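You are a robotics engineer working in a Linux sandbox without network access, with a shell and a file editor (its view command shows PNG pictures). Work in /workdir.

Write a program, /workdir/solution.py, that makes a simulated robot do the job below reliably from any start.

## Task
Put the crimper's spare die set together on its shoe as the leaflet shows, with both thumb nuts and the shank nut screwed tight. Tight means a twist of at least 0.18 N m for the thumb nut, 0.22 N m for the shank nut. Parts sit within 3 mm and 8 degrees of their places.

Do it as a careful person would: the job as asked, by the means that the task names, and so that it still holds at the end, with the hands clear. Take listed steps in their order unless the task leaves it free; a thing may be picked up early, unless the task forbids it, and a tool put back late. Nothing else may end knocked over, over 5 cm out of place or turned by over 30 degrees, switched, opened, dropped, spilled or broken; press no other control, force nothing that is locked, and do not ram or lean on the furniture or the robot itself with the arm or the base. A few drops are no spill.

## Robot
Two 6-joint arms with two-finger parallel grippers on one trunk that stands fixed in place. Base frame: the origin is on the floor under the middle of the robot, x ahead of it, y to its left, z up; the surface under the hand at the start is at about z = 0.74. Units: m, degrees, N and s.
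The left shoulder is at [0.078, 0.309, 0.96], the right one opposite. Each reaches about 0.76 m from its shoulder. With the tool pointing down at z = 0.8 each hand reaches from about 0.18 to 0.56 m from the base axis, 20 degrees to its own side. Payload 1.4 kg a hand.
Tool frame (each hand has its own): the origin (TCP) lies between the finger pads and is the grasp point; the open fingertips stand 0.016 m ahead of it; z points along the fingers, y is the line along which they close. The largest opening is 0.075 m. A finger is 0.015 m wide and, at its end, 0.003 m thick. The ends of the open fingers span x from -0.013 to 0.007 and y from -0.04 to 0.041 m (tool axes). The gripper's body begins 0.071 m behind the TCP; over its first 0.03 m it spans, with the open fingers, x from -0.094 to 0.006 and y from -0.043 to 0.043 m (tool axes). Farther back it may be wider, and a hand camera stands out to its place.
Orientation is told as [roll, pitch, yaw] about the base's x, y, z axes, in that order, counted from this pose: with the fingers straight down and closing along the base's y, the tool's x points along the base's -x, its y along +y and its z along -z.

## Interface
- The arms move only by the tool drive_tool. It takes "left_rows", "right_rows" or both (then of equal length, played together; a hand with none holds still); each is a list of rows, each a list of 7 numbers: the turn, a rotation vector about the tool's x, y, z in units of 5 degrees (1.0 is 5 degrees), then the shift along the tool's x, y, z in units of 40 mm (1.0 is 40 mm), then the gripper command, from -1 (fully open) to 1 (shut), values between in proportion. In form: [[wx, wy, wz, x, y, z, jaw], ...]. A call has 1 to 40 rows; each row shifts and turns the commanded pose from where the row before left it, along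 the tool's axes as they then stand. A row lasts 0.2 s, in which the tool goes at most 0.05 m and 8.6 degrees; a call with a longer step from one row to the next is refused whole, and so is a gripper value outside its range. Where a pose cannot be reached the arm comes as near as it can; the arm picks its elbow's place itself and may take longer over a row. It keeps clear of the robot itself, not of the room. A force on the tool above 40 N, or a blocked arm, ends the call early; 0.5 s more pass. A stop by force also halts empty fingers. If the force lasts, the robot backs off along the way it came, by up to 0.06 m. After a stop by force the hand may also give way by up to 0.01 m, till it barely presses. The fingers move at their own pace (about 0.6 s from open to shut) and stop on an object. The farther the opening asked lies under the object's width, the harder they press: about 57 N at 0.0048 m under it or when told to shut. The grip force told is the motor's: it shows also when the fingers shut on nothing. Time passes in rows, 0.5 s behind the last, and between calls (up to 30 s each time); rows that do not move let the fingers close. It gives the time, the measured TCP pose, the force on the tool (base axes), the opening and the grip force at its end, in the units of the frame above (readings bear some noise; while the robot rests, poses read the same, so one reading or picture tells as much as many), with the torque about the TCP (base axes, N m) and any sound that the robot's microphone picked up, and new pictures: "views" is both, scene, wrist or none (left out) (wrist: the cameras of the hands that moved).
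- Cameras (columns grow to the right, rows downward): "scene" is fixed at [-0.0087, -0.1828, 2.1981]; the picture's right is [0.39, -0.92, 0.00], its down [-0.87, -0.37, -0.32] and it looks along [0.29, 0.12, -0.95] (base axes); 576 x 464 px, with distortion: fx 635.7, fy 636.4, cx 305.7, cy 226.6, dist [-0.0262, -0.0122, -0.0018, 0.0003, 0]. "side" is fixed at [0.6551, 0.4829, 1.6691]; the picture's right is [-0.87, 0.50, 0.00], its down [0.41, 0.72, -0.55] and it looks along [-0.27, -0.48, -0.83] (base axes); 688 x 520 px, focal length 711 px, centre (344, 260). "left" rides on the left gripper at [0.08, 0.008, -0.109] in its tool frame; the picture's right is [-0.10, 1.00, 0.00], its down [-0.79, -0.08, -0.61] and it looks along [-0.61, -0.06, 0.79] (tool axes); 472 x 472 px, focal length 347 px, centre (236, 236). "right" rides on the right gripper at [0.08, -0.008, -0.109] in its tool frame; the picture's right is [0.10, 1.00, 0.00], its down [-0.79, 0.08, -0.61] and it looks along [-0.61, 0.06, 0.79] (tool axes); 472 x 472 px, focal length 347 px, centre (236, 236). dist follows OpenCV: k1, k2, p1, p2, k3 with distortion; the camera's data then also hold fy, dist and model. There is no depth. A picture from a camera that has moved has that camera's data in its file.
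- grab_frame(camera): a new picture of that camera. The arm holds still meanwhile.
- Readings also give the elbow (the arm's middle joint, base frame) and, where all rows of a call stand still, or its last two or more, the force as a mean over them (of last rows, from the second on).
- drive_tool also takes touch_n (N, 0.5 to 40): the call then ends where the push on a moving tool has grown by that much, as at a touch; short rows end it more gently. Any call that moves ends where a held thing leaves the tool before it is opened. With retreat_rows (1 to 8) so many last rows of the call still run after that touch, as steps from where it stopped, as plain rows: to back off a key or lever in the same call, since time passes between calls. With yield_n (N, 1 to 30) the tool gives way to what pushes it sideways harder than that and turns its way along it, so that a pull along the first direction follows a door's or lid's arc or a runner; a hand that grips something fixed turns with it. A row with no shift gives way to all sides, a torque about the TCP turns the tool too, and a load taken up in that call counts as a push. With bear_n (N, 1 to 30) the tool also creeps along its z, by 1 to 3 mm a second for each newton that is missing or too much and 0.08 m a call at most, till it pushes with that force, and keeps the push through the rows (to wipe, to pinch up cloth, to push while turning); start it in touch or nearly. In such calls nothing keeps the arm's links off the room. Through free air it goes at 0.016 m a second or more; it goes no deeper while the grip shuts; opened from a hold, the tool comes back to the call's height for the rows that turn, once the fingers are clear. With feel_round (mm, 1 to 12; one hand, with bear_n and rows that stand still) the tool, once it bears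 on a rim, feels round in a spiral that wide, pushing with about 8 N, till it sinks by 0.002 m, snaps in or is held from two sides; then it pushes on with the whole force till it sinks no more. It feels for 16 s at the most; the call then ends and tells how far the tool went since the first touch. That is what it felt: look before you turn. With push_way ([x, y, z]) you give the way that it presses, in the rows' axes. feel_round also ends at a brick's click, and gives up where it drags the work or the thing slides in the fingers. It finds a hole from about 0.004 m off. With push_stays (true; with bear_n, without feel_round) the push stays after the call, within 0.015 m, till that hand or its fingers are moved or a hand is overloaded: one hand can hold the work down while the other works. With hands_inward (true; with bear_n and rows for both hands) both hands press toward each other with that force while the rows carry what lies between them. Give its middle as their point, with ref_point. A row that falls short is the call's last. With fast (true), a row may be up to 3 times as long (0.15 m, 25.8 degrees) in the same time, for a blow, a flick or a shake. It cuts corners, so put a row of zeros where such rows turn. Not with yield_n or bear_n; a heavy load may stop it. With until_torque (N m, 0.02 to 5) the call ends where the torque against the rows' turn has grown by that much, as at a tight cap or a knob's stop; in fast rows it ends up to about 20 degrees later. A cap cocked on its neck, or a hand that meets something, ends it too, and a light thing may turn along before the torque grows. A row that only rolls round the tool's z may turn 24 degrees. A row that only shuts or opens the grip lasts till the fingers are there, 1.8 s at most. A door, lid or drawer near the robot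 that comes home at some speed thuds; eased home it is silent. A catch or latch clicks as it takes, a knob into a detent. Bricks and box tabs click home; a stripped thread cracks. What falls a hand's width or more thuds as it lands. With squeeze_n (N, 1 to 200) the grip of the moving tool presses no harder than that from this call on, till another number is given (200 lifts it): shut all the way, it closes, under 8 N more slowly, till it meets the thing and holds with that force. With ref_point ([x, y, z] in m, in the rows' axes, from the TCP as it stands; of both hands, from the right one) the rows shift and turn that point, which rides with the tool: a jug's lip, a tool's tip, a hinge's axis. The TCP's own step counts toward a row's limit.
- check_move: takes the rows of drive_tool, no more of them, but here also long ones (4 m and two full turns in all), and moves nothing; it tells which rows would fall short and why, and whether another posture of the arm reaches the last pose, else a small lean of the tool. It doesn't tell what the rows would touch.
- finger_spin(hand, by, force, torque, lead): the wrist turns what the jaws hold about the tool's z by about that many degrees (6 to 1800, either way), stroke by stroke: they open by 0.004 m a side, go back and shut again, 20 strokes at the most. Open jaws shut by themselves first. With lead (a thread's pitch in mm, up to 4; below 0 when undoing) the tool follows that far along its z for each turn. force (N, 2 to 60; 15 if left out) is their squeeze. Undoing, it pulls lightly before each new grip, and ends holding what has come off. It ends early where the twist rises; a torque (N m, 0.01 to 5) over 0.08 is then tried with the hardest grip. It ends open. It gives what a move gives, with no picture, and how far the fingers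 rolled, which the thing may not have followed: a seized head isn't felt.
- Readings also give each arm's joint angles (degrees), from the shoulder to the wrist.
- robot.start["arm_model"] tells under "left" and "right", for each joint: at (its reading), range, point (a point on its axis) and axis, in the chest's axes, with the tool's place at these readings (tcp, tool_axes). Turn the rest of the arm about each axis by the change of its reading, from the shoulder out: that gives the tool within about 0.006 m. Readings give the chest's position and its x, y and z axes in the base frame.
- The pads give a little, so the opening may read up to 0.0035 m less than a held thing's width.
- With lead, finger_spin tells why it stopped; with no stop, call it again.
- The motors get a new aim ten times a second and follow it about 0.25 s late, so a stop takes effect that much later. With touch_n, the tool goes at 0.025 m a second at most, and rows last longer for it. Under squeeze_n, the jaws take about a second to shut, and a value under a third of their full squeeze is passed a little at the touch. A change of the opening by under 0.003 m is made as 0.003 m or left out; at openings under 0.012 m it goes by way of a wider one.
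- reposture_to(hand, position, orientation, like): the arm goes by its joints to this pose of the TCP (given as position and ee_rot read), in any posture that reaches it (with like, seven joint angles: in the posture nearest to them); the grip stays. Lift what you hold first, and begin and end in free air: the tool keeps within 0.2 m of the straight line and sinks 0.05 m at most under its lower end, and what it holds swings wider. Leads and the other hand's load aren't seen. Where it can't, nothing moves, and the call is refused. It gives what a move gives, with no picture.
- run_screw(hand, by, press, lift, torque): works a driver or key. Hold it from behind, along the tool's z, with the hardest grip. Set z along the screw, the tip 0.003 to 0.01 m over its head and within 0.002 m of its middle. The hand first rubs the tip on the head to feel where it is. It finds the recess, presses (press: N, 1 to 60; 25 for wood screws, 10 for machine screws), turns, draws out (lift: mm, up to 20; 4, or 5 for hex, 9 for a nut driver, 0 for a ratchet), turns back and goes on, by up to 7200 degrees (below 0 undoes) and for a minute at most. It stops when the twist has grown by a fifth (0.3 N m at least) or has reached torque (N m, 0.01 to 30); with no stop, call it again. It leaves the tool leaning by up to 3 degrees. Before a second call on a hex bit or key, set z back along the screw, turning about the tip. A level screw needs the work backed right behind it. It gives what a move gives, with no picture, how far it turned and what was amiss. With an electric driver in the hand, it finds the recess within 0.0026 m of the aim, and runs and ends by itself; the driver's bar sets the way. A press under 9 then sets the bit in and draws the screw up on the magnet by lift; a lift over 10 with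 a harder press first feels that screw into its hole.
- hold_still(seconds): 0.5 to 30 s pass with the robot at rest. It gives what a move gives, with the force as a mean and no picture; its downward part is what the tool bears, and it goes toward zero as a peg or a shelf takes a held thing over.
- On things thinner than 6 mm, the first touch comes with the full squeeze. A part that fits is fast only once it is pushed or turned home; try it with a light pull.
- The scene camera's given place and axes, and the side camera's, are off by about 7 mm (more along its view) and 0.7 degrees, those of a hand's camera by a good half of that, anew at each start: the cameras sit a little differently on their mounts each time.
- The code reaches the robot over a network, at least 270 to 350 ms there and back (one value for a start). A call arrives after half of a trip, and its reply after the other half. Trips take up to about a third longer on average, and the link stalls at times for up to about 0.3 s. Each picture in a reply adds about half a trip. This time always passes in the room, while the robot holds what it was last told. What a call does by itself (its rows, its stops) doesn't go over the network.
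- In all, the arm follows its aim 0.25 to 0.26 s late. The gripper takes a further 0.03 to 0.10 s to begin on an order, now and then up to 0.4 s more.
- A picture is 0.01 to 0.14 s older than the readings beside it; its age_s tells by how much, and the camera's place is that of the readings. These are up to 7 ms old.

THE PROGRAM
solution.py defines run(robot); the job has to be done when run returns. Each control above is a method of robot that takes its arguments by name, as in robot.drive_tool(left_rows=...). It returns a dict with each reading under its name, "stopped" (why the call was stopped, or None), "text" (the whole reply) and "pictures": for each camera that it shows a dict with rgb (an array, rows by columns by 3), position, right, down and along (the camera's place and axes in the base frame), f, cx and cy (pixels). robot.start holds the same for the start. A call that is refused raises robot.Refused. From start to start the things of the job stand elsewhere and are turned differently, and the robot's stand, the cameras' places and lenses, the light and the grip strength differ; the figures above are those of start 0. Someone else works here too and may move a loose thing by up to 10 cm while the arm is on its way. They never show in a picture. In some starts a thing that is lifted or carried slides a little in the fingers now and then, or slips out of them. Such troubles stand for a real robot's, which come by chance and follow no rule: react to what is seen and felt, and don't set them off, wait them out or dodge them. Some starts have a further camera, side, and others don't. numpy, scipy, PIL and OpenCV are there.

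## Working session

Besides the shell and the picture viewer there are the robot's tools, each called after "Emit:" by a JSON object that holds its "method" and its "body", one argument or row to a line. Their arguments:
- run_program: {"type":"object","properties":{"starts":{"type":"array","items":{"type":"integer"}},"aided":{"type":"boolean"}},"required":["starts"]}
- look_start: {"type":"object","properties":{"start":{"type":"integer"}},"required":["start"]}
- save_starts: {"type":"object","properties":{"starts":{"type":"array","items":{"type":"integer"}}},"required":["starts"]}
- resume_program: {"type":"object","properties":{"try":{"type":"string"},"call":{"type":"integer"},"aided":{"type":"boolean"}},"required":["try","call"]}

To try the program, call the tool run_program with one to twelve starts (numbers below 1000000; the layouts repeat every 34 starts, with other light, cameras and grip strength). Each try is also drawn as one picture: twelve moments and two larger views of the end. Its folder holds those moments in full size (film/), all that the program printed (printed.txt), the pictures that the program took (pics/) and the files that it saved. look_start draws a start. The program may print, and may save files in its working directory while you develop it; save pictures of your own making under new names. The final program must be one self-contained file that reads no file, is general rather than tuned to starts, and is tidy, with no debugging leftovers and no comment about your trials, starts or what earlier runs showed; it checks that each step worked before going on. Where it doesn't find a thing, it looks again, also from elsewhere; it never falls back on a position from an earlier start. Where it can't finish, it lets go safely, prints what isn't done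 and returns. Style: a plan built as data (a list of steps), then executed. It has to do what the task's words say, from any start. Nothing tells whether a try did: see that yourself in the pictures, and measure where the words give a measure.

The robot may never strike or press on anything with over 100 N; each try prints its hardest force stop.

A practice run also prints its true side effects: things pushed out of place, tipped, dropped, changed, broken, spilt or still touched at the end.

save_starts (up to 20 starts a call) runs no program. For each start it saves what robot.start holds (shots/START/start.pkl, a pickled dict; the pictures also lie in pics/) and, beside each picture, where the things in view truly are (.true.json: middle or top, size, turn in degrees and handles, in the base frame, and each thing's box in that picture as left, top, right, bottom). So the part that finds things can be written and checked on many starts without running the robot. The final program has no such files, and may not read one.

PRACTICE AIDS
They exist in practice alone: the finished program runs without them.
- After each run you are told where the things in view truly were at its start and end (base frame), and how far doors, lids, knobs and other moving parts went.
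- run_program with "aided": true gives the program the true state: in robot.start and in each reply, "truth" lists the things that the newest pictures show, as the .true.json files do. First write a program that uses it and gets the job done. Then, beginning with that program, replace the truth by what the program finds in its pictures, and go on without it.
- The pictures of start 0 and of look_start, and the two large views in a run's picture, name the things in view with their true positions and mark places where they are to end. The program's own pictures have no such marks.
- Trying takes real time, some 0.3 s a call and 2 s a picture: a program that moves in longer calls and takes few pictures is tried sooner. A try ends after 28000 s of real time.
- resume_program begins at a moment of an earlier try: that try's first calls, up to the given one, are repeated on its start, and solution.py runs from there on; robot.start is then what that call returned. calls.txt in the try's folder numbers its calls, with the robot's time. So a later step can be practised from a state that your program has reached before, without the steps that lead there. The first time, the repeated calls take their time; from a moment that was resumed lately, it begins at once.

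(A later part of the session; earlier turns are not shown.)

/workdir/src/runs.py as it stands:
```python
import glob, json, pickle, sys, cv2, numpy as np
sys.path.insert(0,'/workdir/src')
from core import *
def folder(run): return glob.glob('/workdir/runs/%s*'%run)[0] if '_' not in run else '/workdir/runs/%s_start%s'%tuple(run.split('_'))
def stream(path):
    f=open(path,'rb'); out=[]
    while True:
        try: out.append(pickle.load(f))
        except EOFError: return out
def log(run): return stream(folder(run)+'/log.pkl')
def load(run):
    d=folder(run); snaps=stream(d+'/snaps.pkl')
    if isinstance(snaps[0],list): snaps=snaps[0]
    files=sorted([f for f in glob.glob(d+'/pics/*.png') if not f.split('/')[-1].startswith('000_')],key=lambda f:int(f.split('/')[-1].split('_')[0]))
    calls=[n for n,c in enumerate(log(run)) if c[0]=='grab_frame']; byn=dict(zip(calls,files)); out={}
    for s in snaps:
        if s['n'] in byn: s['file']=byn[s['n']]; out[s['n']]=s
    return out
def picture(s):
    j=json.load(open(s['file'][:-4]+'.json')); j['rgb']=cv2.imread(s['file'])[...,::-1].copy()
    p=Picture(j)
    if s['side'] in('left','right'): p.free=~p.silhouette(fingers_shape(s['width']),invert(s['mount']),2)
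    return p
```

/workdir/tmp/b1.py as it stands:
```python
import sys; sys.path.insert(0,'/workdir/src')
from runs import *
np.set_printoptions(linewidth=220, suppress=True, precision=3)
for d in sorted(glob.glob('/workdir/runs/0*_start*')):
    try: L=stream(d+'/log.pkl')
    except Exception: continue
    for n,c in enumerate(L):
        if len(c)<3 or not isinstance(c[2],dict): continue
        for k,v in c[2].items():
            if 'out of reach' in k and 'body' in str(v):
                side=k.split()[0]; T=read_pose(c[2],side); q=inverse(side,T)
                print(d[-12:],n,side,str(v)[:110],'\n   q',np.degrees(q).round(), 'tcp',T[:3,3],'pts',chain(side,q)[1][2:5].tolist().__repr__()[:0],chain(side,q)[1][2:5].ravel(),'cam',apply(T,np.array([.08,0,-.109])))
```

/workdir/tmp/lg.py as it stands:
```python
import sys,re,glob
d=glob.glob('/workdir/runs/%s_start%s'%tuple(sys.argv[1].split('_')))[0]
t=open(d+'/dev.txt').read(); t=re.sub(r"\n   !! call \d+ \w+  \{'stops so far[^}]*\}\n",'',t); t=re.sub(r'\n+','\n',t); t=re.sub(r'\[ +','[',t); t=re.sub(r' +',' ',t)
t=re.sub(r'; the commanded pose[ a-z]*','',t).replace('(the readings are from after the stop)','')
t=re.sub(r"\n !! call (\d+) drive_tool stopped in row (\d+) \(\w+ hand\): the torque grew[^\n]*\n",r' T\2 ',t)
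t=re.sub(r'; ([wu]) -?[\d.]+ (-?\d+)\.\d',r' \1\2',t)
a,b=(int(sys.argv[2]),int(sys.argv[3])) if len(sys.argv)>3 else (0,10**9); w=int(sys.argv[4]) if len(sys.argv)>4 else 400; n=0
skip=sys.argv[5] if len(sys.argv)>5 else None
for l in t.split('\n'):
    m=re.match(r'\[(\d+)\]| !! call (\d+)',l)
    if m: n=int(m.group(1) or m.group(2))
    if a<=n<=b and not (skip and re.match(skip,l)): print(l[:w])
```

Emit:
{"method": "run_program", "body": {
  "starts": [3,134,121,123,104,107,114,116,127,103]
}}

```text
start 3: the program ran to its end; ended at 2480 s after 1157 calls; force stops 0; side effects: none; picture: runs/033_start3/film.png
truly, at the start (base frame, m): die block middle [0.347, -0.258, 0.751], turned 4.0 degrees; die clamp middle [0.536, -0.144, 0.753], turned -137.0 degrees; guide pillar middle [0.589, 0.287, 0.794], turned -86.0 degrees; die spring middle [0.469, 0.368, 0.762], turned -127.0 degrees; die clamp middle [0.456, -0.209, 0.753], turned 66.0 degrees; guide pillar middle [0.595, 0.198, 0.794], turned -86.0 degrees; die spring middle [0.338, 0.262, 0.762], turned 93.0 degrees; strip stop pin middle [0.396, 0.159, 0.753], turned -113.0 degrees; punch plate middle [0.617, -0.239, 0.764], turned -90.0 degrees; curling punch middle [0.439, 0.086, 0.763], turned 91.0 degrees; thumb nut middle [0.74, -0.257, 0.747], turned 115.0 degrees; thumb nut middle [0.36, -0.041, 0.747], turned -10.0 degrees; shank nut middle [0.397, -0.356, 0.757], turned -40.0 degrees; pin holder middle [0.552, 0.24, 0.754], turned -86.0 degrees; die parts board middle [0.482, -0.245, 0.744], turned -84.0 degrees; plate rest middle [0.617, -0.239, 0.747], turned -90.0 degrees
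truly, at the end (base frame, m): die block middle [0.537, 0.02, 0.769], turned -90.0 degrees; die clamp middle [0.537, 0.052, 0.769], turned -90.0 degrees; guide pillar middle [0.537, -0.056, 0.79], turned -123.0 degrees; die spring middle [0.536, -0.056, 0.786], turned -141.0 degrees; die clamp middle [0.537, -0.011, 0.769], turned 90.0 degrees; guide pillar middle [0.538, 0.096, 0.79], turned -102.0 degrees; die spring middle [0.538, 0.096, 0.786], turned -166.0 degrees; strip stop pin middle [0.5, 0.02, 0.764], turned -79.0 degrees; punch plate middle [0.537, 0.02, 0.819], turned -91.0 degrees; curling punch middle [0.537, 0.02, 0.815], turned 69.0 degrees; thumb nut middle [0.537, -0.011, 0.781], turned 170.0 degrees; thumb nut middle [0.537, 0.051, 0.781], turned -20.0 degrees; shank nut middle [0.537, 0.02, 0.843], turned -150.0 degrees
[346] thumb nut tight on the right stud: the thumb nut is not where it was
[761] punch plate on the pillars: the punch plate is not where it was
[941] shank nut tight on the boss: the fingers have come off the shank nut
[970] shank nut tight on the boss: the fingers have come off the shank nut
[983] shank nut tight on the boss: the fingers have come off the shank nut
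[1013] shank nut tight on the boss: the fingers do not get round the shank nut
[1022] shank nut tight on the boss: the fingers have come off the shank nut
[1035] shank nut tight on the boss: the fingers have come off the shank nut
[1059] shank nut tight on the boss: the fingers have come off the shank nut
[1074] shank nut tight on the boss: the fingers have come off the shank nut
[1094] shank nut tight on the boss: the fingers have come off the shank nut
[1112] shank nut tight on the boss: the fingers have come off the shank nut
cpu 313

start 134: the program ran to its end; ended at 2179 s after 930 calls; force stops 0; side effects: none; picture: runs/033_start134/film.png
truly, at the start (base frame, m): die block middle [0.268, -0.415, 0.756], turned 94.0 degrees; die clamp middle [0.292, -0.127, 0.745], turned 72.0 degrees; guide pillar middle [0.361, 0.285, 0.794], turned -94.0 degrees; die spring middle [0.533, 0.157, 0.762], turned -11.0 degrees; die clamp middle [0.636, -0.274, 0.745], turned -169.0 degrees; guide pillar middle [0.354, 0.195, 0.794], turned -94.0 degrees; die spring middle [0.579, 0.365, 0.762], turned -26.0 degrees; strip stop pin middle [0.398, 0.349, 0.753], turned -25.0 degrees; punch plate middle [0.509, -0.236, 0.764], turned 88.0 degrees; curling punch middle [0.281, -0.058, 0.763], turned -10.0 degrees; thumb nut middle [0.338, -0.019, 0.747], turned 172.0 degrees; thumb nut middle [0.242, -0.261, 0.747], turned 38.0 degrees; shank nut middle [0.493, -0.416, 0.757], turned -179.0 degrees; pin holder middle [0.317, 0.243, 0.754], turned -94.0 degrees; die parts board middle [0.358, -0.305, 0.744], turned -90.0 degrees; plate rest middle [0.534, -0.26, 0.747], turned -90.0 degrees
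truly, at the end (base frame, m): die block middle [0.437, -0.03, 0.769], turned -90.0 degrees; die clamp middle [0.437, 0.002, 0.769], turned 90.0 degrees; guide pillar middle [0.436, -0.106, 0.79], turned 136.0 degrees; die spring middle [0.438, 0.046, 0.786], turned -56.0 degrees; die clamp middle [0.437, -0.061, 0.769], turned -90.0 degrees; guide pillar middle [0.438, 0.046, 0.79], turned -102.0 degrees; die spring middle [0.436, -0.106, 0.786], turned 143.0 degrees; strip stop pin middle [0.4, -0.03, 0.764], turned -41.0 degrees; punch plate middle [0.437, -0.03, 0.819], turned -92.0 degrees; curling punch middle [0.437, -0.03, 0.815], turned -48.0 degrees; thumb nut middle [0.437, 0.001, 0.781], turned 120.0 degrees; thumb nut middle [0.437, -0.061, 0.781], turned 10.0 degrees; shank nut middle [0.437, -0.03, 0.843], turned 95.0 degrees; die parts board middle [0.358, -0.305, 0.744], turned -90.0 degrees; pin holder middle [0.317, 0.243, 0.754], turned -94.0 degrees
[138] clamp on the right stud: no way to take the clamp to its place
[146] clamp on the right stud: no way to take the clamp to its place
[205] clamp on the right stud: the clamp has turned in the fingers
[711] spring over the right pillar: the spring does not go in
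cpu 358

start 121: the program ran to its end; ended at 1834 s after 815 calls; force stops 0; side effects: none; picture: runs/033_start121/film.png
truly, at the start (base frame, m): die block middle [0.239, -0.138, 0.751], turned 97.0 degrees; die clamp middle [0.286, 0.056, 0.745], turned -54.0 degrees; guide pillar middle [0.424, 0.316, 0.794], turned -94.0 degrees; die spring middle [0.494, 0.209, 0.762], turned 44.0 degrees; die clamp middle [0.282, -0.316, 0.75], turned 29.0 degrees; guide pillar middle [0.418, 0.226, 0.794], turned -94.0 degrees; die spring middle [0.597, 0.396, 0.762], turned 67.0 degrees; strip stop pin middle [0.333, 0.054, 0.753], turned -161.0 degrees; punch plate middle [0.569, -0.273, 0.76], turned 19.0 degrees; curling punch middle [0.516, 0.31, 0.763], turned -86.0 degrees; thumb nut middle [0.324, 0.145, 0.747], turned -49.0 degrees; thumb nut middle [0.323, -0.023, 0.747], turned 174.0 degrees; shank nut middle [0.269, -0.043, 0.757], turned -17.0 degrees; pin holder middle [0.381, 0.274, 0.754], turned -94.0 degrees; die parts board middle [0.372, -0.245, 0.744], turned -90.0 degrees; plate rest middle [0.526, -0.257, 0.747], turned -88.0 degrees
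truly, at the end (base frame, m): die block middle [0.437, 0.02, 0.769], turned 90.0 degrees; die clamp middle [0.437, 0.051, 0.769], turned -90.0 degrees; guide pillar middle [0.436, -0.056, 0.79], turned -134.0 degrees; die spring middle [0.438, 0.096, 0.786], turned -31.0 degrees; die clamp middle [0.436, -0.012, 0.769], turned 90.0 degrees; guide pillar middle [0.438, 0.096, 0.79], turned -101.0 degrees; die spring middle [0.436, -0.056, 0.786], turned 5.0 degrees; strip stop pin middle [0.4, 0.02, 0.764], turned -123.0 degrees; punch plate middle [0.437, 0.021, 0.819], turned 88.0 degrees; thumb nut middle [0.437, -0.011, 0.781], turned -114.0 degrees; thumb nut middle [0.437, 0.051, 0.781], turned 124.0 degrees; shank nut middle [0.437, 0.021, 0.843], turned 140.0 degrees
cpu 221

start 123: the program ran to its end; ended at 1696 s after 729 calls; force stops 0; side effects: none; picture: runs/033_start123/film.png
truly, at the start (base frame, m): die block middle [0.335, 0.166, 0.751], turned 141.0 degrees; die clamp middle [0.466, -0.348, 0.745], turned 105.0 degrees; guide pillar middle [0.442, 0.38, 0.794], turned -94.0 degrees; die spring middle [0.517, 0.32, 0.762], turned -75.0 degrees; die clamp middle [0.454, -0.232, 0.751], turned -70.0 degrees; guide pillar middle [0.436, 0.291, 0.794], turned -94.0 degrees; die spring middle [0.51, 0.488, 0.762], turned -9.0 degrees; strip stop pin middle [0.484, 0.447, 0.753], turned 133.0 degrees; punch plate middle [0.585, -0.173, 0.757], turned -151.0 degrees; curling punch middle [0.273, 0.216, 0.763], turned 148.0 degrees; thumb nut middle [0.281, 0.004, 0.747], turned -106.0 degrees; thumb nut middle [0.439, -0.043, 0.755], turned 173.0 degrees; shank nut middle [0.361, -0.119, 0.765], turned 81.0 degrees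; pin holder middle [0.399, 0.338, 0.754], turned -94.0 degrees; die parts board middle [0.372, -0.145, 0.744], turned -90.0 degrees; plate rest middle [0.521, -0.118, 0.747], turned -96.0 degrees
truly, at the end (base frame, m): die block middle [0.437, 0.12, 0.769], turned 90.0 degrees; die clamp middle [0.437, 0.089, 0.769], turned -91.0 degrees; guide pillar middle [0.436, 0.044, 0.79], turned -130.0 degrees; die spring middle [0.438, 0.196, 0.786], turned -122.0 degrees; die clamp middle [0.436, 0.151, 0.769], turned 90.0 degrees; guide pillar middle [0.438, 0.196, 0.79], turned -101.0 degrees; die spring middle [0.436, 0.044, 0.786], turned -118.0 degrees; strip stop pin middle [0.4, 0.12, 0.764], turned 73.0 degrees; punch plate middle [0.437, 0.121, 0.819], turned -92.0 degrees; curling punch middle [0.437, 0.121, 0.815], turned -138.0 degrees; thumb nut middle [0.437, 0.089, 0.781], turned -156.0 degrees; thumb nut middle [0.437, 0.151, 0.781], turned 145.0 degrees; shank nut middle [0.437, 0.121, 0.843], turned -126.0 degrees; pin holder middle [0.399, 0.338, 0.754], turned -94.0 degrees
cpu 197

start 104: the program ran to its end; ended at 3540 s after 1720 calls; force stops 0; side effects: none; picture: runs/033_start104/film.png
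truly, at the start (base frame, m): die block middle [0.41, -0.247, 0.751], turned 178.0 degrees; die clamp middle [0.674, 0.091, 0.745], turned 154.0 degrees; guide pillar middle [0.675, 0.269, 0.794], turned -95.0 degrees; die spring middle [0.425, 0.346, 0.762], turned 29.0 degrees; die clamp middle [0.422, -0.44, 0.745], turned -97.0 degrees; guide pillar middle [0.667, 0.18, 0.794], turned -95.0 degrees; die spring middle [0.441, 0.166, 0.762], turned -1.0 degrees; strip stop pin middle [0.562, 0.35, 0.753], turned -54.0 degrees; punch plate middle [0.691, -0.053, 0.75], turned -85.0 degrees; curling punch middle [0.436, 0.059, 0.763], turned 64.0 degrees; thumb nut middle [0.584, -0.316, 0.755], turned 16.0 degrees; thumb nut middle [0.652, -0.182, 0.747], turned -100.0 degrees; shank nut middle [0.554, -0.452, 0.757], turned 35.0 degrees; die parts board middle [0.53, -0.302, 0.744], turned -92.0 degrees; pin holder middle [0.631, 0.228, 0.754], turned -95.0 degrees
truly, at the end (base frame, m): die block middle [0.587, -0.03, 0.769], turned 90.0 degrees; die clamp middle [0.587, 0.0, 0.769], turned 90.0 degrees; guide pillar middle [0.587, -0.106, 0.789], turned -101.0 degrees; die spring middle [0.586, -0.106, 0.786], turned -9.0 degrees; die clamp middle [0.587, -0.061, 0.769], turned -90.0 degrees; guide pillar middle [0.588, 0.046, 0.79], turned -124.0 degrees; die spring middle [0.588, 0.046, 0.786], turned 28.0 degrees; strip stop pin middle [0.55, -0.03, 0.764], turned -110.0 degrees; punch plate middle [0.588, -0.03, 0.819], turned -91.0 degrees; curling punch middle [0.588, -0.029, 0.815], turned 108.0 degrees; thumb nut middle [0.587, -0.061, 0.781], turned 69.0 degrees; thumb nut middle [0.587, 0.001, 0.781], turned -93.0 degrees; shank nut middle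 [0.588, -0.03, 0.843], turned 72.0 degrees
[172] clamp on the left stud: the clamp does not go in
[281] clamp on the right stud: the clamp is not where it was
[1262] spring over the right pillar: the spring has turned in the fingers
[1346] spring over the right pillar: the spring does not go in
[1429] spring over the right pillar: the spring does not go in
cpu 540

start 107: the program ran to its end; ended at 4015 s after 1517 calls; force stops 0; side effects: none; picture: runs/033_start107/film.png
truly, at the start (base frame, m): die block middle [0.512, -0.22, 0.759], turned -19.0 degrees; die clamp middle [0.439, 0.044, 0.745], turned 96.0 degrees; guide pillar middle [0.589, 0.392, 0.794], turned -80.0 degrees; die spring middle [0.501, 0.138, 0.762], turned 82.0 degrees; die clamp middle [0.395, -0.138, 0.75], turned 95.0 degrees; guide pillar middle [0.605, 0.304, 0.794], turned -80.0 degrees; die spring middle [0.446, 0.416, 0.762], turned -10.0 degrees; strip stop pin middle [0.681, 0.42, 0.753], turned 146.0 degrees; punch plate middle [0.69, -0.332, 0.76], turned -62.0 degrees; curling punch middle [0.427, 0.177, 0.763], turned 99.0 degrees; thumb nut middle [0.414, -0.321, 0.747], turned 165.0 degrees; thumb nut middle [0.716, -0.087, 0.747], turned 178.0 degrees; shank nut middle [0.492, -0.342, 0.757], turned 135.0 degrees; pin holder middle [0.558, 0.341, 0.754], turned -80.0 degrees; die parts board middle [0.48, -0.175, 0.744], turned -86.0 degrees
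truly, at the end (base frame, m): die block middle [0.587, 0.07, 0.769], turned -90.0 degrees; die clamp middle [0.587, 0.101, 0.769], turned -90.0 degrees; guide pillar middle [0.587, -0.006, 0.789], turned -124.0 degrees; die spring middle [0.587, 0.146, 0.786], turned 113.0 degrees; die clamp middle [0.586, 0.039, 0.769], turned -90.0 degrees; guide pillar middle [0.587, 0.146, 0.789], turned -79.0 degrees; die spring middle [0.587, -0.006, 0.786], turned 68.0 degrees; strip stop pin middle [0.55, 0.07, 0.764], turned 139.0 degrees; punch plate middle [0.414, 0.031, 0.767], turned -112.0 degrees; curling punch middle [0.414, 0.031, 0.763], turned 26.0 degrees; thumb nut middle [0.587, 0.039, 0.781], turned -87.0 degrees; thumb nut middle [0.587, 0.101, 0.781], turned -168.0 degrees; shank nut middle [0.414, 0.032, 0.791], turned 172.0 degrees
[174] clamp on the left stud: the clamp does not go in
[901] spring over the right pillar: the spring does not go in
[1152] shank nut tight on the boss: the fingers have come off the shank nut
[1173] shank nut tight on the boss: the fingers have come off the shank nut
[1247] shank nut tight on the boss: the shank nut does not go in
[1358] shank nut tight on the boss: the shank nut is not where it was
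[1514] Stopped, because the shank nut is not to be found.  Not done: shank nut tight on the boss.
cpu 1233

start 114: the program ran to its end; ended at 2338 s after 1060 calls; force stops 0; side effects: none; picture: runs/033_start114/film.png
truly, at the start (base frame, m): die block middle [0.586, -0.235, 0.759], turned -152.0 degrees; die clamp middle [0.47, 0.105, 0.745], turned 167.0 degrees; guide pillar middle [0.669, 0.346, 0.794], turned -94.0 degrees; die spring middle [0.395, 0.156, 0.762], turned 149.0 degrees; die clamp middle [0.394, -0.235, 0.745], turned 101.0 degrees; guide pillar middle [0.663, 0.257, 0.794], turned -94.0 degrees; die spring middle [0.518, 0.344, 0.762], turned -132.0 degrees; strip stop pin middle [0.509, 0.15, 0.753], turned 122.0 degrees; punch plate middle [0.671, -0.082, 0.759], turned -109.0 degrees; curling punch middle [0.447, 0.01, 0.763], turned 177.0 degrees; thumb nut middle [0.473, 0.051, 0.747], turned -26.0 degrees; thumb nut middle [0.404, -0.159, 0.747], turned -86.0 degrees; shank nut middle [0.499, -0.103, 0.765], turned 78.0 degrees; pin holder middle [0.626, 0.304, 0.754], turned -94.0 degrees; die parts board middle [0.518, -0.177, 0.744], turned -95.0 degrees
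truly, at the end (base frame, m): die block middle [0.587, 0.071, 0.769], turned -90.0 degrees; die clamp middle [0.587, 0.102, 0.769], turned 90.0 degrees; guide pillar middle [0.587, -0.006, 0.79], turned -140.0 degrees; die spring middle [0.588, 0.146, 0.786], turned -166.0 degrees; die clamp middle [0.588, 0.04, 0.769], turned 90.0 degrees; guide pillar middle [0.588, 0.146, 0.79], turned -147.0 degrees; die spring middle [0.587, -0.006, 0.786], turned -162.0 degrees; strip stop pin middle [0.55, 0.071, 0.764], turned 135.0 degrees; punch plate middle [0.588, 0.07, 0.819], turned -91.0 degrees; curling punch middle [0.587, 0.07, 0.815], turned 169.0 degrees; thumb nut middle [0.587, 0.101, 0.781], turned -38.0 degrees; thumb nut middle [0.587, 0.039, 0.781], turned -140.0 degrees; shank nut middle [0.588, 0.07, 0.843], turned -123.0 degrees
[343] thumb nut tight on the right stud: the thumb nut is not where it was
[543] thumb nut tight on the right stud: the fingers have come off the thumb nut
[576] thumb nut tight on the right stud: the fingers have come off the thumb nut
[789] punch plate on the pillars: the punch plate has slipped
cpu 296

start 116: the program ran to its end; ended at 2142 s after 914 calls; force stops 0; side effects: none; picture: runs/033_start116/film.png
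truly, at the start (base frame, m): die block middle [0.314, -0.082, 0.751], turned -131.0 degrees; die clamp middle [0.532, 0.155, 0.745], turned 59.0 degrees; guide pillar middle [0.492, 0.325, 0.794], turned -90.0 degrees; die spring middle [0.766, 0.34, 0.762], turned 121.0 degrees; die clamp middle [0.351, -0.006, 0.745], turned 13.0 degrees; guide pillar middle [0.492, 0.235, 0.794], turned -90.0 degrees; die spring middle [0.576, 0.254, 0.762], turned -95.0 degrees; strip stop pin middle [0.366, 0.318, 0.753], turned 159.0 degrees; punch plate middle [0.645, -0.35, 0.76], turned 4.0 degrees; curling punch middle [0.303, 0.003, 0.763], turned -126.0 degrees; thumb nut middle [0.57, 0.053, 0.747], turned 130.0 degrees; thumb nut middle [0.38, -0.396, 0.747], turned -133.0 degrees; shank nut middle [0.59, -0.113, 0.757], turned 168.0 degrees; pin holder middle [0.452, 0.28, 0.754], turned -90.0 degrees; die parts board middle [0.422, -0.245, 0.744], turned -90.0 degrees; plate rest middle [0.564, -0.312, 0.747], turned -70.0 degrees
truly, at the end (base frame, m): die block middle [0.487, 0.021, 0.769], turned -90.0 degrees; die clamp middle [0.487, 0.052, 0.769], turned -90.0 degrees; guide pillar middle [0.487, -0.056, 0.79], turned -123.0 degrees; die spring middle [0.486, -0.055, 0.786], turned 106.0 degrees; die clamp middle [0.487, -0.011, 0.769], turned 90.0 degrees; guide pillar middle [0.488, 0.096, 0.79], turned -102.0 degrees; die spring middle [0.488, 0.096, 0.786], turned -144.0 degrees; strip stop pin middle [0.45, 0.02, 0.764], turned 160.0 degrees; punch plate middle [0.487, 0.021, 0.819], turned 89.0 degrees; curling punch middle [0.487, 0.02, 0.815], turned -51.0 degrees; thumb nut middle [0.487, 0.051, 0.781], turned 83.0 degrees; thumb nut middle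 [0.487, -0.011, 0.781], turned 21.0 degrees; shank nut middle [0.487, 0.021, 0.843], turned 131.0 degrees
[61] die block in its pocket: the left arm stopped: stopped in row 5 (left hand): the held thing left the tool; the commanded pose is now the measured one
[312] thumb nut tight on the right stud: the right arm stopped: stopped in row 4 (right hand): the held thing left the tool; the commanded pose is now the measured one
[821] shank nut tight on the boss: the fingers have come off the shank nut
[837] shank nut tight on the boss: the fingers have come off the shank nut
cpu 325

start 127: the program ran to its end; ended at 2248 s after 1015 calls; force stops 0; side effects: none; picture: runs/033_start127/film.png
truly, at the start (base frame, m): die block middle [0.443, -0.228, 0.759], turned 46.0 degrees; die clamp middle [0.71, -0.247, 0.745], turned -157.0 degrees; guide pillar middle [0.502, 0.344, 0.794], turned -93.0 degrees; die spring middle [0.35, 0.285, 0.762], turned -138.0 degrees; die clamp middle [0.552, -0.439, 0.745], turned -117.0 degrees; guide pillar middle [0.497, 0.254, 0.794], turned -93.0 degrees; die spring middle [0.429, -0.077, 0.762], turned -11.0 degrees; strip stop pin middle [0.662, 0.022, 0.753], turned 40.0 degrees; punch plate middle [0.572, -0.262, 0.764], turned -96.0 degrees; curling punch middle [0.602, 0.347, 0.763], turned 141.0 degrees; thumb nut middle [0.608, 0.081, 0.747], turned -22.0 degrees; thumb nut middle [0.615, -0.108, 0.747], turned 76.0 degrees; shank nut middle [0.502, -0.323, 0.765], turned -84.0 degrees; pin holder middle [0.46, 0.302, 0.754], turned -93.0 degrees; die parts board middle [0.462, -0.242, 0.744], turned -79.0 degrees
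truly, at the end (base frame, m): die block middle [0.537, 0.02, 0.769], turned 90.0 degrees; die clamp middle [0.536, 0.052, 0.769], turned -89.0 degrees; guide pillar middle [0.537, -0.056, 0.79], turned -146.0 degrees; die spring middle [0.536, -0.056, 0.786], turned -104.0 degrees; die clamp middle [0.537, -0.011, 0.769], turned -90.0 degrees; guide pillar middle [0.537, 0.096, 0.79], turned -123.0 degrees; die spring middle [0.538, 0.096, 0.786], turned -9.0 degrees; strip stop pin middle [0.5, 0.02, 0.764], turned 74.0 degrees; punch plate middle [0.537, 0.021, 0.819], turned 89.0 degrees; curling punch middle [0.537, 0.021, 0.815], turned 142.0 degrees; thumb nut middle [0.537, 0.051, 0.781], turned -92.0 degrees; thumb nut middle [0.537, -0.011, 0.781], turned 119.0 degrees; shank nut middle [0.537, 0.021, 0.843], turned -129.0 degrees
[144] clamp on the right stud: the right arm stopped: stopped in row 5 (right hand): the held thing left the tool; the commanded pose is now the measured one
cpu 350

start 103: the program ran to its end; ended at 461 s after 172 calls; force stops 0; side effects: none; picture: runs/033_start103/film.png
truly, at the start (base frame, m): die block middle [0.408, -0.36, 0.751], turned 138.0 degrees; die clamp middle [0.252, -0.157, 0.745], turned 3.0 degrees; guide pillar middle [0.49, 0.362, 0.794], turned -82.0 degrees; die spring middle [0.504, 0.094, 0.762], turned -118.0 degrees; die clamp middle [0.436, -0.186, 0.753], turned 109.0 degrees; guide pillar middle [0.503, 0.273, 0.794], turned -82.0 degrees; die spring middle [0.247, 0.114, 0.762], turned 81.0 degrees; strip stop pin middle [0.491, 0.006, 0.753], turned -15.0 degrees; punch plate middle [0.317, -0.01, 0.754], turned 140.0 degrees; curling punch middle [0.365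, 0.441, 0.763], turned -167.0 degrees; thumb nut middle [0.318, 0.133, 0.747], turned -153.0 degrees; thumb nut middle [0.365, -0.202, 0.755], turned -43.0 degrees; shank nut middle [0.289, -0.16, 0.757], turned -178.0 degrees; die parts board middle [0.381, -0.178, 0.744], turned -90.0 degrees; plate rest middle [0.517, -0.195, 0.747], turned -90.0 degrees; pin holder middle [0.457, 0.312, 0.754], turned -82.0 degrees
truly, at the end (base frame, m): die block middle [0.437, 0.07, 0.769], turned 90.0 degrees; die clamp middle [0.252, -0.157, 0.745], turned 3.0 degrees; guide pillar middle [0.49, 0.362, 0.794], turned -82.0 degrees; die spring middle [0.504, 0.094, 0.762], turned -118.0 degrees; die clamp middle [0.438, 0.101, 0.769], turned 90.0 degrees; guide pillar middle [0.503, 0.273, 0.794], turned -82.0 degrees; die spring middle [0.247, 0.114, 0.762], turned 81.0 degrees; strip stop pin middle [0.491, 0.006, 0.753], turned -15.0 degrees; punch plate middle [0.317, -0.01, 0.754], turned 140.0 degrees; curling punch middle [0.365, 0.441, 0.763], turned -167.0 degrees; thumb nut middle [0.318, 0.133, 0.747], turned -153.0 degrees; thumb nut middle [0.365, -0.202, 0.755], turned -43.0 degrees; shank nut middle [0.289, -0.16, 0.757], turned -178.0 degrees
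[97] clamp on the right stud: the left arm stopped: out of reach
[103] clamp on the right stud: the left arm stopped: out of reach
[109] clamp on the right stud: the left arm stopped: out of reach
[115] clamp on the right stud: the left arm stopped: out of reach
[121] clamp on the right stud: the left arm stopped: out of reach
[127] clamp on the right stud: the left arm stopped: out of reach
[133] clamp on the right stud: the left arm stopped: out of reach
[139] clamp on the right stud: the left arm stopped: out of reach
[145] clamp on the right stud: the left arm stopped: out of reach
[153] clamp on the right stud: the left arm stopped: out of reach
[160] clamp on the right stud: the left arm stopped: out of reach
[168] clamp on the right stud: the left arm stopped: out of reach
[168] Stopped, because the left arm stopped: out of reach.  Not done: clamp on the right stud; thumb nut tight on the left stud; thumb nut tight on the right stud; stop pin in the front hole; pillar in the left hole; pillar in the right hole; spring over the left pillar; spring over the right pillar; punch plate on the pillars; punch through the boss; shank nut tight on the boss.
cpu 112
```

```bash
cd /workdir; python tmp/lg.py 033_103 88 112 300; python tmp/b1.py | grep -A1 033_start | head -8; echo ----; python tmp/lg.py 033_3 880 1200 330 '\[\d+\] (FOUND|weak|extra)'
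```

```text
[91] done: clamp on the left stud
sits 269.3 -24.8 86.8; 
[94] t=231 PICK clamp left direct tilt 0 cost 2.1 opening 46.0; 
 !! call 97 drive_tool {'left hand out of reach, approached as far as the arm can': "row 1 (row 1: the arm would meet the robot's body; short by 0.006 m and 0.0 degrees)"}
[97] clamp on the right stud: the left arm stopped: out of reach
sits 269.5 -24.2 86.8; 
[102] t=258 PICK clamp left direct tilt 0 cost 4.1 opening 46.0; 
 !! call 103 drive_tool {'left hand out of reach, approached as far as the arm can': "row 17 (row 17: the arm would meet the robot's body; short by 0.004 m and 0.0 degrees)"}
[103] clamp on the right stud: the left arm stopped: out of reach
sits 269.8 -23.2 86.8; 
[108] t=275 PICK clamp left direct tilt 0 cost 6.2 opening 46.0; 
 !! call 109 drive_tool {'left hand out of reach, approached as far as the arm can': "row 19 (row 19: the arm would meet the robot's body; short by 0.015 m and 0.0 degrees)"}
[109] clamp on the right stud: the left arm stopped: out of reach
sits 269.8 -23.2 86.8; 
033_start103 97 left row 1 (row 1: the arm would meet the robot's body; short by 0.006 m and 0.0 degrees) 
   q [-73.  60.  50.  75.   3. 103.] tcp [ 0.251 -0.154  0.825] pts  [ 0.132  0.062  1.091  0.205 -0.178  1.063  0.203 -0.172  0.99 ] cam [ 0.329 -0.159  0.936]
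033_start103 103 left row 17 (row 17: the arm would meet the robot's body; short by 0.004 m and 0.0 degrees) 
   q [-73.  60.  50.  74.   2. 103.] tcp [ 0.251 -0.156  0.824] pts  [ 0.133  0.062  1.092  0.206 -0.178  1.062  0.204 -0.172  0.988] cam [ 0.329 -0.16   0.934]
033_start103 109 left row 19 (row 19: the arm would meet the robot's body; short by 0.015 m and 0.0 degrees) 
   q [-73.  59.  52.  73.   2. 103.] tcp [ 0.252 -0.156  0.824] pts  [ 0.132  0.064  1.095  0.206 -0.175  1.063  0.204 -0.171  0.989] cam [ 0.329 -0.159  0.935]
033_start103 115 left row 19 (row 19: the arm would meet the robot's body; short by 0.014 m and 0.0 degrees) 
   q [-73.  58.  54.  71.   2. 103.] tcp [ 0.251 -0.155  0.824] pts  [ 0.132  0.066  1.099  0.205 -0.172  1.063  0.204 -0.168  0.989] cam [ 0.329 -0.157  0.935]
----
 !! call 941 drive_tool stopped in row 21 (left hand): the held thing left the tool{}
end -60.5 0.0 [-3.4 19.7 -0.1] 0.7; 
[941] shank nut tight on the boss: the fingers have come off the shank nut
sits 1.0 1.5 0.8; 
SCREW left tilt 40 sweep 30.0 -90.0; 
z 0.6 take [3.3 7.6 -0.1]; 
z 0.9 take [-1.2 -3.6 0.7]; 
z 0.9 take [2.9 -0.1 0.4]; 
 !! call 970 drive_tool stopped in row 22 (left hand): the held thing left the tool{}
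end -73.7 13.4 [4. -17.7 9.4] 7.3; 
[970] shank nut tight on the boss: the fingers have come off the shank nut
sits 1.7 0.9 0.8; 
SCREW right tilt 50 sweep 90.0 -20.0; 
z 0.7 take [-0.9 -1.5 -1.1]; 
 !! call 983 drive_tool stopped in row 18 (right hand): the held thing left the tool{}
end 28.8 0.0 [-17.8 -10.2 -11.3] -3.0; 
[983] shank nut tight on the boss: the fingers have come off the shank nut
sits 1.5 0.7 0.4; 
SCREW left tilt 40 sweep 30.0 -90.0; 
z 0.1 take [4. 4. -1.]; 
z -0.0 take [0.8 -5.4 -0.6]; 
z -0.1 take [3.6 -2. 1. ]; 
[1013] shank nut tight on the boss: the fingers do not get round the shank nut
sits 1.9 -0.1 0.2; 
SCREW left tilt 40 sweep 30.0 -90.0; 
z -0.0 take [-0.7 0.4 -1. ]; 
 !! call 1022 drive_tool stopped in row 24 (left hand): the held thing left the tool{}
end -78.7 13.1 [1.5 -20.1 10.8] 7.5; 
[1022] shank nut tight on the boss: the fingers have come off the shank nut
sits 1.9 -0.0 0.1; 
SCREW right tilt 50 sweep 90.0 -20.0; 
z 1.0 take [-1. -0.7 0.7]; 
 !! call 1035 drive_tool stopped in row 19 (right hand): the held thing left the tool{}
end 20.5 0.0 [-18.8 -7.3 -12.6] 1.3; 
[1035] shank nut tight on the boss: the fingers have come off the shank nut
sits 0.1 1.0 0.3; 
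SCREW left tilt 40 sweep 30.0 -90.0; 
z -0.5 take [9. 5.8 -0.4]; 
z -0.1 take [-0.8 -1. 0.4]; 
 !! call 1059 drive_tool stopped in row 24 (left hand): the held thing left the tool{}
end -78.6 13.4 [1. -18.5 11.8] -2.6; 
[1059] shank nut tight on the boss: the fingers have come off the shank nut
sits 2.2 -0.1 0.3; 
SCREW right tilt 50 sweep 90.0 -20.0; 
z 1.0 take [-0.3 -0.8 -0.2]; 
 !! call 1074 drive_tool stopped in row 19 (right hand): the held thing left the tool{}
end 15.5 0.0 [-20.5 -6.1 -13.8] -2.5; 
[1074] shank nut tight on the boss: the fingers have come off the shank nut
sits 0.4 1.0 0.2; 
SCREW left tilt 40 sweep 30.0 -90.0; 
z -0.1 take [4.3 3.1 -0.8]; 
z -0.0 take [1.4 -1.9 0.9]; 
 !! call 1094 drive_tool stopped in row 24 (left hand): the held thing left the tool{}
end -78.5 13.1 [0.5 -19.5 10.3] -3.6; 
[1094] shank nut tight on the boss: the fingers have come off the shank nut
sits 2.0 -0.0 0.1; 
SCREW right tilt 50 sweep 90.0 -20.0; 
z 1.0 take [-3.5 -2.2 -1.1]; 
z 0.9 take [-2. -1.7 -0.5]; 
 !! call 1112 drive_tool stopped in row 19 (right hand): the held thing left the tool{}
end 18.6 0.0 [-20. -6.6 -14.5] 2.6; 
[1112] shank nut tight on the boss: the fingers have come off the shank nut
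sits 0.3 0.9 0.2; 
SCREW left tilt 40 sweep 30.0 -90.0; 
z -0.2 take [4.3 6. -0.5]; 
z 0.1 take [1.7 -2.5 1.1]; end -75.0 32.6 [-3.1 3.3 -2.2] 38.9; 
z 0.9 take [-0.2 1.3 -0.2] w19 w24 w22 w3 w4 w26 w45 w58 w67; sits 0.4 0.7 0.4; 
[1154] done: shank nut tight on the boss
```

```bash
cd /workdir && python tmp/lg.py 033_107 1090 1365 330 '\[\d+\] (weak|extra)'; cat dev/touch.py | head -30
```

```text
 !! call 1152 drive_tool stopped in row 24 (left hand): the held thing left the tool{}
end -57.0 0.0 [-8.3 16.4 -10. ] -1.6; 
[1152] shank nut tight on the boss: the fingers have come off the shank nut
sits 1.1 1.0 0.3; 
SCREW left tilt 50 sweep 40.0 -80.0; 
z -0.5 take [5.6 4.1 0.4]; 
z -0.4 take [-0.2 -1.7 -0.1]; 
 !! call 1173 drive_tool stopped in row 21 (left hand): the held thing left the tool{}
end -32.4 3.1 [-16.1 12.3 -7.4] 7.3; 
[1173] shank nut tight on the boss: the fingers have come off the shank nut
sits 4.3 -0.4 0.2; 
[1179] t=2714 PICK shank nut left direct tilt 40 cost 2.1 opening 52.0; 
[1191] place direct cost 3.2 drop 6 width 33.5 slid [-1. 0.1 0.3 0. -0.6 0.2]; over [-0.7 -0.7 27.2 -0.3 -0.6 0.1]; in 0 26.5; in 2 25.2; in 3.5 23.9; over [-0.9 -1.4 28.1 0.3 -0.1 -0.3]; in 0 27.3; in 2 27.4; in 3.5 26.3; over [-1.2 -0.3 27.5 0.5 -0.5 -0. ]; in 0 27.0; in 2 27.1; in 3.5 27.1; over [-0.3 -0.8 27.2 -0.1 -0.5 0.5]
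[1247] shank nut tight on the boss: the shank nut does not go in
in 0 30.9; in 0 30.9; 
[1356] FOUND shank nut 0.51/0.66 at [0.683, 0.006, 0.756] tilt 109 sits 136.3 -58.8 108.7; 
[1358] FORGOT shank nut; 
[1358] shank nut tight on the boss: the shank nut is not where it was
def _run(robot):
    f = Fitter(robot); left, right = f.world.arms
    T = pose(tool_axes(60, 70), (0.42, -0.04, 1.05))
    right.make_sure(); right.move([right.reach(T)]); right.drive(right.fingers(0.035) + right.pause(2))
    sight = np.array([-np.sin(25 * DEG), 0, np.cos(25 * DEG)]); target = apply(T, np.array([-0.03, 0, -0.03]))
    for heading, tilt in ((-70, 30), (-90, 70), (-40, 20)):
        R = tool_axes(heading, tilt); U = pose(R, target - R @ (left.camera.T[:3, 3] + 0.25 * sight))
        q = left.solve(U)
        if q is None: print('no', heading, tilt); continue
        left.make_sure(); left.move([q]); robot.grab_frame(camera='left')
    robot.grab_frame(camera='side')
```

```bash
cd /workdir && python tmp/lg.py 033_104 85 300 800 '\[\d+\] (weak|extra|FOUND)'; echo ....; python tmp/lg.py 033_104 1130 1500 900 '\[\d+\] (weak|extra|FOUND)'
```

```text
[87] place via cost 2.5 drop 0 width 27.3 slid [1.5 -0.1 -1.4 -0.1 0.5 -0.2]; over [1.3 -0.5 5.7 -0.4 -0.5 -0.1]; in 0 0.4; sits 181.3 -24.0 1.5; 
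[102] t=233 PICK clamp right direct tilt 55 cost 3.3 opening 46.0; 
[105] FORGOT punch; 
[110] FORGOT spring; 
[118] place direct cost 8.5 drop 8 width 27.0 slid [-2.8 -0.4 6.3 0.9 2.2 -0.8]; over [-0.4 0.7 21.9 0.2 -0.1 0.4]; in 0 16.5; in 0 16.0; in 2 16.1; in 3.5 15.7; over [-0.6 0.6 22.7 -0.2 0. 0. ]; in 0 16.8; in 0 16.3; in 2 16.4; in 3.5 16.2; over [-0.2 0.1 24.2 0.6 0.1 0.2]; in 0 17.3; in 0 16.4; in 2 16.6; in 3.5 16.7; over [0.5 -0.5 21.4 0.1 0.2 -0.2]; in 0 17.0; in 0 16.4; in 2 16.1; in 3.5 16.1; 
[172] clamp on the left stud: the clamp does not go in
in 0 21.0; in 0 12.8; in 0 3.8; in 0 -5.0; in 0 -5.8; in 0 -5.9; 
[191] t=416 PICK clamp right via tilt 0 cost 0.7 opening 46.0; 
[203] place via cost 1.3 drop 0 width 27.6 slid [-2.7 -0.1 -1.3 0.1 -0.7 0.3]; over [-0.1 -0.7 3.7 -0. 0.1 -0.2]; in 0 0.0; sits 183.8 -23.0 61.2; 
[217] t=471 PICK clamp right direct tilt 51 cost 3.1 opening 46.0; 
[229] place direct cost 10.5 drop 0 width 27.3 slid [0.6 0. -0. 0.2 0.6 0.1]; over [1.6 1. 21. 0.7 -0.4 0.1]; in 0 17.0; in 0 11.4; in 0 6.8; in 0 -1.2; sits 0.3 -0.5 0.4; 
[247] done: clamp on the left stud
sits 414.0 -23.6 6.3; 
[250] t=547 PICK clamp right direct tilt -30 cost 3.6 opening 46.0; 
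[262] place direct cost 5.3 drop 8 width 27.6 slid [0.3 -0.1 -1.5 0.1 -0.2 -0.3]; over [-0.2 -0.9 24.2 0.8 0.1 -0.1]; in 0 19.2; in 0 13.2; in 0 4.9; sits 0.4 6.3 0.5; 
[279] t=617 PICK clamp right direct tilt -40 cost 3.7 opening 46.0; 
[281] FORGOT clamp; 
[281] clamp on the right stud: the clamp is not where it was
[290] FORGOT thumb nut; 
....
[1136] place direct cost 2.1 drop 0 width 14.9 slid [2.5 0.8 -2.9 -0.3 0.6 0.6]; over [-0.6 -0.2 25. -0.1 -0.2 0.2]; in 0 17.2; in 0 6.4; in 0 -1.2; sits 0.2 -0.8 0.2; 
[1149] done: pillar in the left hole
sits 387.9 4.0 1.3; 
[1152] t=2335 PICK pillar left direct tilt 55 cost 1.6 opening 34.0; 
[1167] place direct cost 3.3 drop 0 width 14.9 slid [2.1 0.6 -1.4 -0.4 0.9 0.3]; over [0.8 0.3 24.3 -0.4 0.1 -0. ]; in 0 16.3; in 0 5.6; in 0 -1.6; sits 0.1 -0.6 0.1; 
[1180] done: pillar in the right hole
sits 192.3 -22.0 8.3; 
[1183] t=2381 PICK spring left direct tilt 35 cost 0.6 opening 44.0; 
[1195] place direct cost 1.8 drop 0 width 25.4 slid [1.4 -0.2 -0. 0.5 1.1 0.1]; over [0.9 0.2 74.3 -0.6 0.1 -0.3]; in 0 62.3; in 0 48.8; in 0 35.6; in 0 21.7; in 0 7.2; in 0 1.4; in 0 1.2; in 2 1.3; in 3.5 1.3; sits 0.1 0.6 0.7; 
[1216] done: spring over the left pillar
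sits 480.4 -25.2 0.4; 
[1219] t=2444 PICK spring left via tilt 15 cost 0.1 opening 44.0; 
[1231] place via cost 0.1 drop 0 width 25.1 slid [3. -0.1 -0.3 0. 3.7 -0.2]; over [0.1 0.3 4.3 -0.1 0.2 0. ]; in 0 3.8; in 0 3.8; sits 184.0 -21.6 0.5; 
[1246] t=2508 PICK spring right direct tilt 30 cost 0.4 opening 44.0; 
[1260] place direct cost 1.2 drop 0 width 25.4 slid [1.1 -0.2 0.8 0.2 -0.6 -0.1]; 
[1262] spring over the right pillar: the spring has turned in the fingers
in 0 18.1; in 0 10.2; in 0 9.7; in 0 9.4; 
[1275] t=2577 PICK spring right direct tilt 40 cost 1.3 opening 44.0; 
[1290] place direct cost 3.0 drop 0 width 25.1 slid [2.3 -0.8 -2.8 1. 8.9 -1.2]; over [-0.1 -0.9 75. 0.3 -0.1 -0.4]; in 0 73.6; in 2 73.6; in 3.5 73.6; over [-0.6 -0.6 77.7 0.2 -0.1 -0.3]; in 0 66.8; in 0 60.2; in 0 59.4; in 2 58.9; in 3.5 58.9; over [0.6 0.6 76.8 0.7 -0.2 -0.3]; in 0 68.3; in 0 60.4; in 0 59.6; in 2 59.3; in 3.5 59.3; over [-0.1 0.8 75.7 0.3 0.1 -0.1]; in 0 64.7; in 0 57.7; in 0 57.1; in 2 56.3; in 3.5 55.9; 
[1346] spring over the right pillar: the spring does not go in
in 0 10.6; in 0 7.5; in 0 7.3; in 0 7.3; 
[1360] t=2736 PICK spring right direct tilt 40 cost 1.4 opening 44.0; 
[1373] place direct cost 3.0 drop 0 width 24.8 slid [2.2 -0.6 -4.1 0.9 7.6 -0.8]; over [-0.4 -0.1 78. 0.1 -0.1 0.2]; in 0 74.3; in 0 74.6; in 2 74.1; in 3.5 73.9; over [-0.5 0.3 75.9 0.2 -0.2 0.2]; in 0 74.3; in 0 74.1; in 2 73.6; in 3.5 73.7; over [0.1 1.2 74.8 -0.1 0.1 0.1]; in 0 74.4; in 2 73.8; in 3.5 73.9; over [0.5 -0.3 76.4 -0.1 -0.3 -0.2]; in 0 74.6; in 0 74.3; in 2 73.7; in 3.5 74.1; 
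[1429] spring over the right pillar: the spring does not go in
in 0 18.7; in 0 8.4; in 0 7.7; in 0 7.7; 
[1443] t=2892 PICK spring right direct tilt 45 cost 1.0 opening 44.0; 
[1457] place direct cost 4.0 drop 0 width 25.7 slid [1.1 -0.9 -4.1 1.3 3.5 -1.3]; over [0.6 0.6 76.8 -0.1 -0.2 0.2]; in 0 64.0; in 0 51.6; in 0 39.1; in 0 26.6; in 0 13.8; in 0 2.5; in 0 0.8; sits 0.2 0.3 0.3; 
[1475] done: spring over the right pillar
sits 107.1 -69.4 4.8; 
[1478] t=2982 PICK punch plate right direct tilt 50 cost 5.8 opening 38.4; 
[1494] place direct cost 4.3 drop 0 width 20.8 slid [3.9 -0.3 -2.4 0.2 1.2 -0. ]; over [0.7 -0.8 33.2 0.4 0. 0. ]; in 0 26.1; in 0 18.9; in 0 10.4; in 0 0.9; sits 0.7 -0.6 0.2; 
```

```bash
cd /workdir && python tmp/lg.py 033_107 85 230 800 '\[\d+\] (weak|extra|FOUND)'; echo ....; python tmp/lg.py 033_107 790 960 900 '\[\d+\] (weak|extra|FOUND)'; echo ....; python tmp/lg.py 033_134 610 760 900 '\[\d+\] (weak|extra|FOUND)'
```

```text
[88] place direct cost 1.8 drop 0 width 23.8 slid [0.1 -0. -0. 0.2 -0.4 0.1]; over [-0.5 0.1 8.9 0.2 0.1 0.1]; in 0 2.6; in 0 -1.1; sits 0.3 -0.4 0.5; 
[101] done: die block in its pocket
sits 158.7 -23.8 6.1; 
[104] t=313 PICK clamp left direct tilt 35 cost 2.2 opening 46.0; 
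[116] place direct cost 5.6 drop 8 width 27.3 slid [-1.8 -0. -0.3 0.1 0.8 -0.3]; over [-1.1 0.3 18.8 0.6 0.2 -0.2]; in 0 17.3; in 2 16.4; in 3.5 16.6; over [3.7 -0.4 21.6 -0.5 -0.8 0. ]; in 0 17.4; in 0 17.3; in 2 16.7; in 3.5 16.8; over [0.3 -0.1 18.4 -0. 0.1 0.1]; in 0 16.8; in 0 16.5; in 2 16.3; in 3.5 15.9; over [-0.1 0.7 18.2 -0.5 0.2 -0.2]; in 0 17.0; in 2 16.1; in 3.5 16.0; 
[174] clamp on the left stud: the clamp does not go in
in 0 18.0; in 0 9.3; in 0 -0.2; in 0 -4.2; in 0 -4.6; in 0 -4.7; 
[189] t=477 PICK clamp left direct tilt -20 cost 1.8 opening 46.0; 
[201] place direct cost 5.6 drop 8 width 27.3 slid [1.1 0.1 1.4 -0.1 0.3 0.2]; over [0.1 0.1 15. 0.7 -0.3 -0.3]; in 0 1.0; sits 0.5 1.7 0.7; 
[215] done: clamp on the left stud
sits 266.4 -19.2 23.2; 
[218] t=554 PICK clamp right via tilt 23 cost 1.7 opening 54.0; 
[230] place via cost 1.5 drop 0 width 35.5 slid [0.4 -0. -0.1 -0.2 0.5 0.2]; over [0.9 0.7 2.7 0.2 -0.2 -0. ]; in 0 2.2; in 0 2.2; sits 174.7 -22.3 61.4; 
....
[790] t=1874 PICK spring left direct tilt 25 cost 0.3 opening 44.0; 
[804] place direct cost 1.1 drop 0 width 25.7 slid [2.7 0.2 -0.7 -0.3 1.8 0.1]; over [0.1 -0.3 75.1 0.2 0.3 -0.1]; in 0 67.4; in 0 57.8; in 0 51.6; in 0 46.7; in 0 41.9; in 0 38.2; in 0 34.1; in 0 30.9; in 0 27.2; in 0 23.1; in 0 18.3; in 0 14.2; in 0 9.9; in 0 5.9; in 0 1.2; in 0 0.6; sits 0.5 0.3 0.9; 
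[831] done: spring over the left pillar
sits 444.7 -24.2 0.4; 
[834] t=1943 PICK spring left direct tilt 40 cost 0.9 opening 44.0; 
[847] place direct cost 2.8 drop 0 width 24.6 slid [-0.6 -0.4 -2.5 0.4 8.9 -0.5]; over [-0.2 0.4 75.1 0.1 0.1 -0. ]; in 0 64.7; in 0 59.5; in 0 59.0; in 2 58.9; in 3.5 58.8; over [0.2 -0. 79.3 -0.1 -0. -0.1]; in 0 69.2; in 0 60.0; in 0 57.6; in 0 57.4; in 2 57.1; in 3.5 56.9; over [-0.5 0.5 76.4 0.1 0.2 0.1]; in 0 66.9; in 0 58.5; in 0 57.1; in 2 56.8; in 3.5 56.6; over [0.6 -0. 75.4 0.3 -0.4 0.2]; in 0 65.1; in 0 58.2; in 0 57.6; in 2 57.3; in 3.5 57.2; 
[901] spring over the right pillar: the spring does not go in
in 0 18.9; in 0 8.7; in 0 7.8; in 0 7.7; 
[914] t=2080 PICK spring right direct tilt 40 cost 0.8 opening 44.0; 
[928] place direct cost 2.5 drop 0 width 25.0 slid [-0.5 -0.1 -0.8 0.1 -1.3 -0.2]; over [0. -0.9 75.1 -0.1 -0.1 -0.2]; in 0 61.3; in 0 48.5; in 0 37.8; in 0 26.3; in 0 16.2; in 0 5.7; in 0 -0.5; sits 0.5 0.3 0.1; 
[945] done: spring over the right pillar
sits 415.1 -59.9 28.7; 
[948] t=2147 PICK punch plate right direct tilt 56 cost 3.8 opening 38.4; 
....
[616] done: pillar in the right hole
sits 147.2 -23.6 0.5; 
[619] t=1549 PICK spring left direct tilt 14 cost 0.1 opening 44.0; 
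[632] place direct cost 0.3 drop 0 width 24.9 slid [4. -0.3 -1.1 0.6 0.8 -0.1]; over [0.8 -0.2 75.2 -0.2 0.1 -0. ]; in 0 66.3; in 0 56.8; in 0 47.6; in 0 38.0; in 0 27.9; in 0 17.6; in 0 7.6; in 0 -0.1; sits 0.6 0.2 0.2; 
[653] done: spring over the left pillar
sits 492.9 -25.2 0.2; 
[656] t=1608 PICK spring left direct tilt 30 cost 0.4 opening 44.0; 
[668] place direct cost 2.7 drop 0 width 25.3 slid [4.5 -0.2 -5.5 -1.9 20.3 -5.2]; over [0.2 -0.4 77.4 -0. -0. 0.2]; in 0 77.3; in 2 77.3; in 3.5 76.9; over [-0.3 -0.9 77.4 -0.2 -0. 0.5]; in 0 77.0; in 2 77.1; in 3.5 77.2; over [-0. 0. 77.4 0.1 0.4 0.1]; in 0 77.1; in 2 76.8; in 3.5 76.9; over [-0.7 0.2 77.5 -0. 0.1 0.4]; in 0 76.9; in 2 77.3; in 3.5 76.9; 
[711] spring over the right pillar: the spring does not go in
in 0 16.4; in 0 7.2; in 0 6.8; in 0 6.6; 
[725] t=1736 PICK spring right direct tilt -5 cost 0.1 opening 44.0; 
[737] place direct cost 0.4 drop 0 width 25.3 slid [0. -0. -0.3 0.1 -0.3 0.2]; over [-0.6 -0.4 77.5 0.1 0.3 -0.4]; in 0 68.7; in 0 60.2; in 0 51.9; in 0 43.2; in 0 34.2; in 0 25.6; in 0 16.6; in 0 8.3; in 0 0.6; sits 0.1 0.5 1.1; 
[757] done: spring over the right pillar
sits 185.1 -68.5 29.4; 
[760] FORGOT punch; 
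[760] t=1796 PICK punch plate right direct tilt -0 cost 0.7 opening 58.0; 
```

```bash
cd /workdir && cat > tmp/ov.py <<'EOF'
"""montage of cropped overlays: args run_start:call ... ; -b x0,y0,x1,y1 crop (in 944 px), -c cols, -s scale; call -> nearest earlier overlay"""
import sys,glob,cv2,numpy as np
a=sys.argv[1:]; opt={'-b':'250,330,730,810','-c':'4','-s':'1'}; items=[]
while a:
    x=a.pop(0)
    if x in opt: opt[x]=a.pop(0)
    else:
        run,calls=x.split(':')
        for c in calls.split(','): items.append((run,int(c)))
x0,y0,x1,y1=map(int,opt['-b'].split(',')); ims=[]
for run,c in items:
    fs=[f for f in sorted(glob.glob('/workdir/runs/%s_start%s/ov_*.jpg'%tuple(run.split('_')))) if int(f[-8:-4])<=c]
    im=cv2.imread(fs[-1])[y0:y1,x0:x1]; s=float(opt['-s']); im=cv2.resize(im,(int((x1-x0)*s),int((y1-y0)*s)),interpolation=cv2.INTER_AREA)
    cv2.putText(im,run+' '+fs[-1][-8:-4],(4,16),0,.55,(0,255,255),2); ims.append(im)
n=int(opt['-c']); ims+=[ims[0]*0]*(-len(ims)%n)
cv2.imwrite('/workdir/tmp/m.png',np.vstack([np.hstack(ims[i:i+n]) for i in range(0,len(ims),n)]))
EOF
python tmp/ov.py 033_134:656,663,668,674 033_107:834,842,847,855 033_104:1260,1262,1290,1298
```

```text
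(no output)
```

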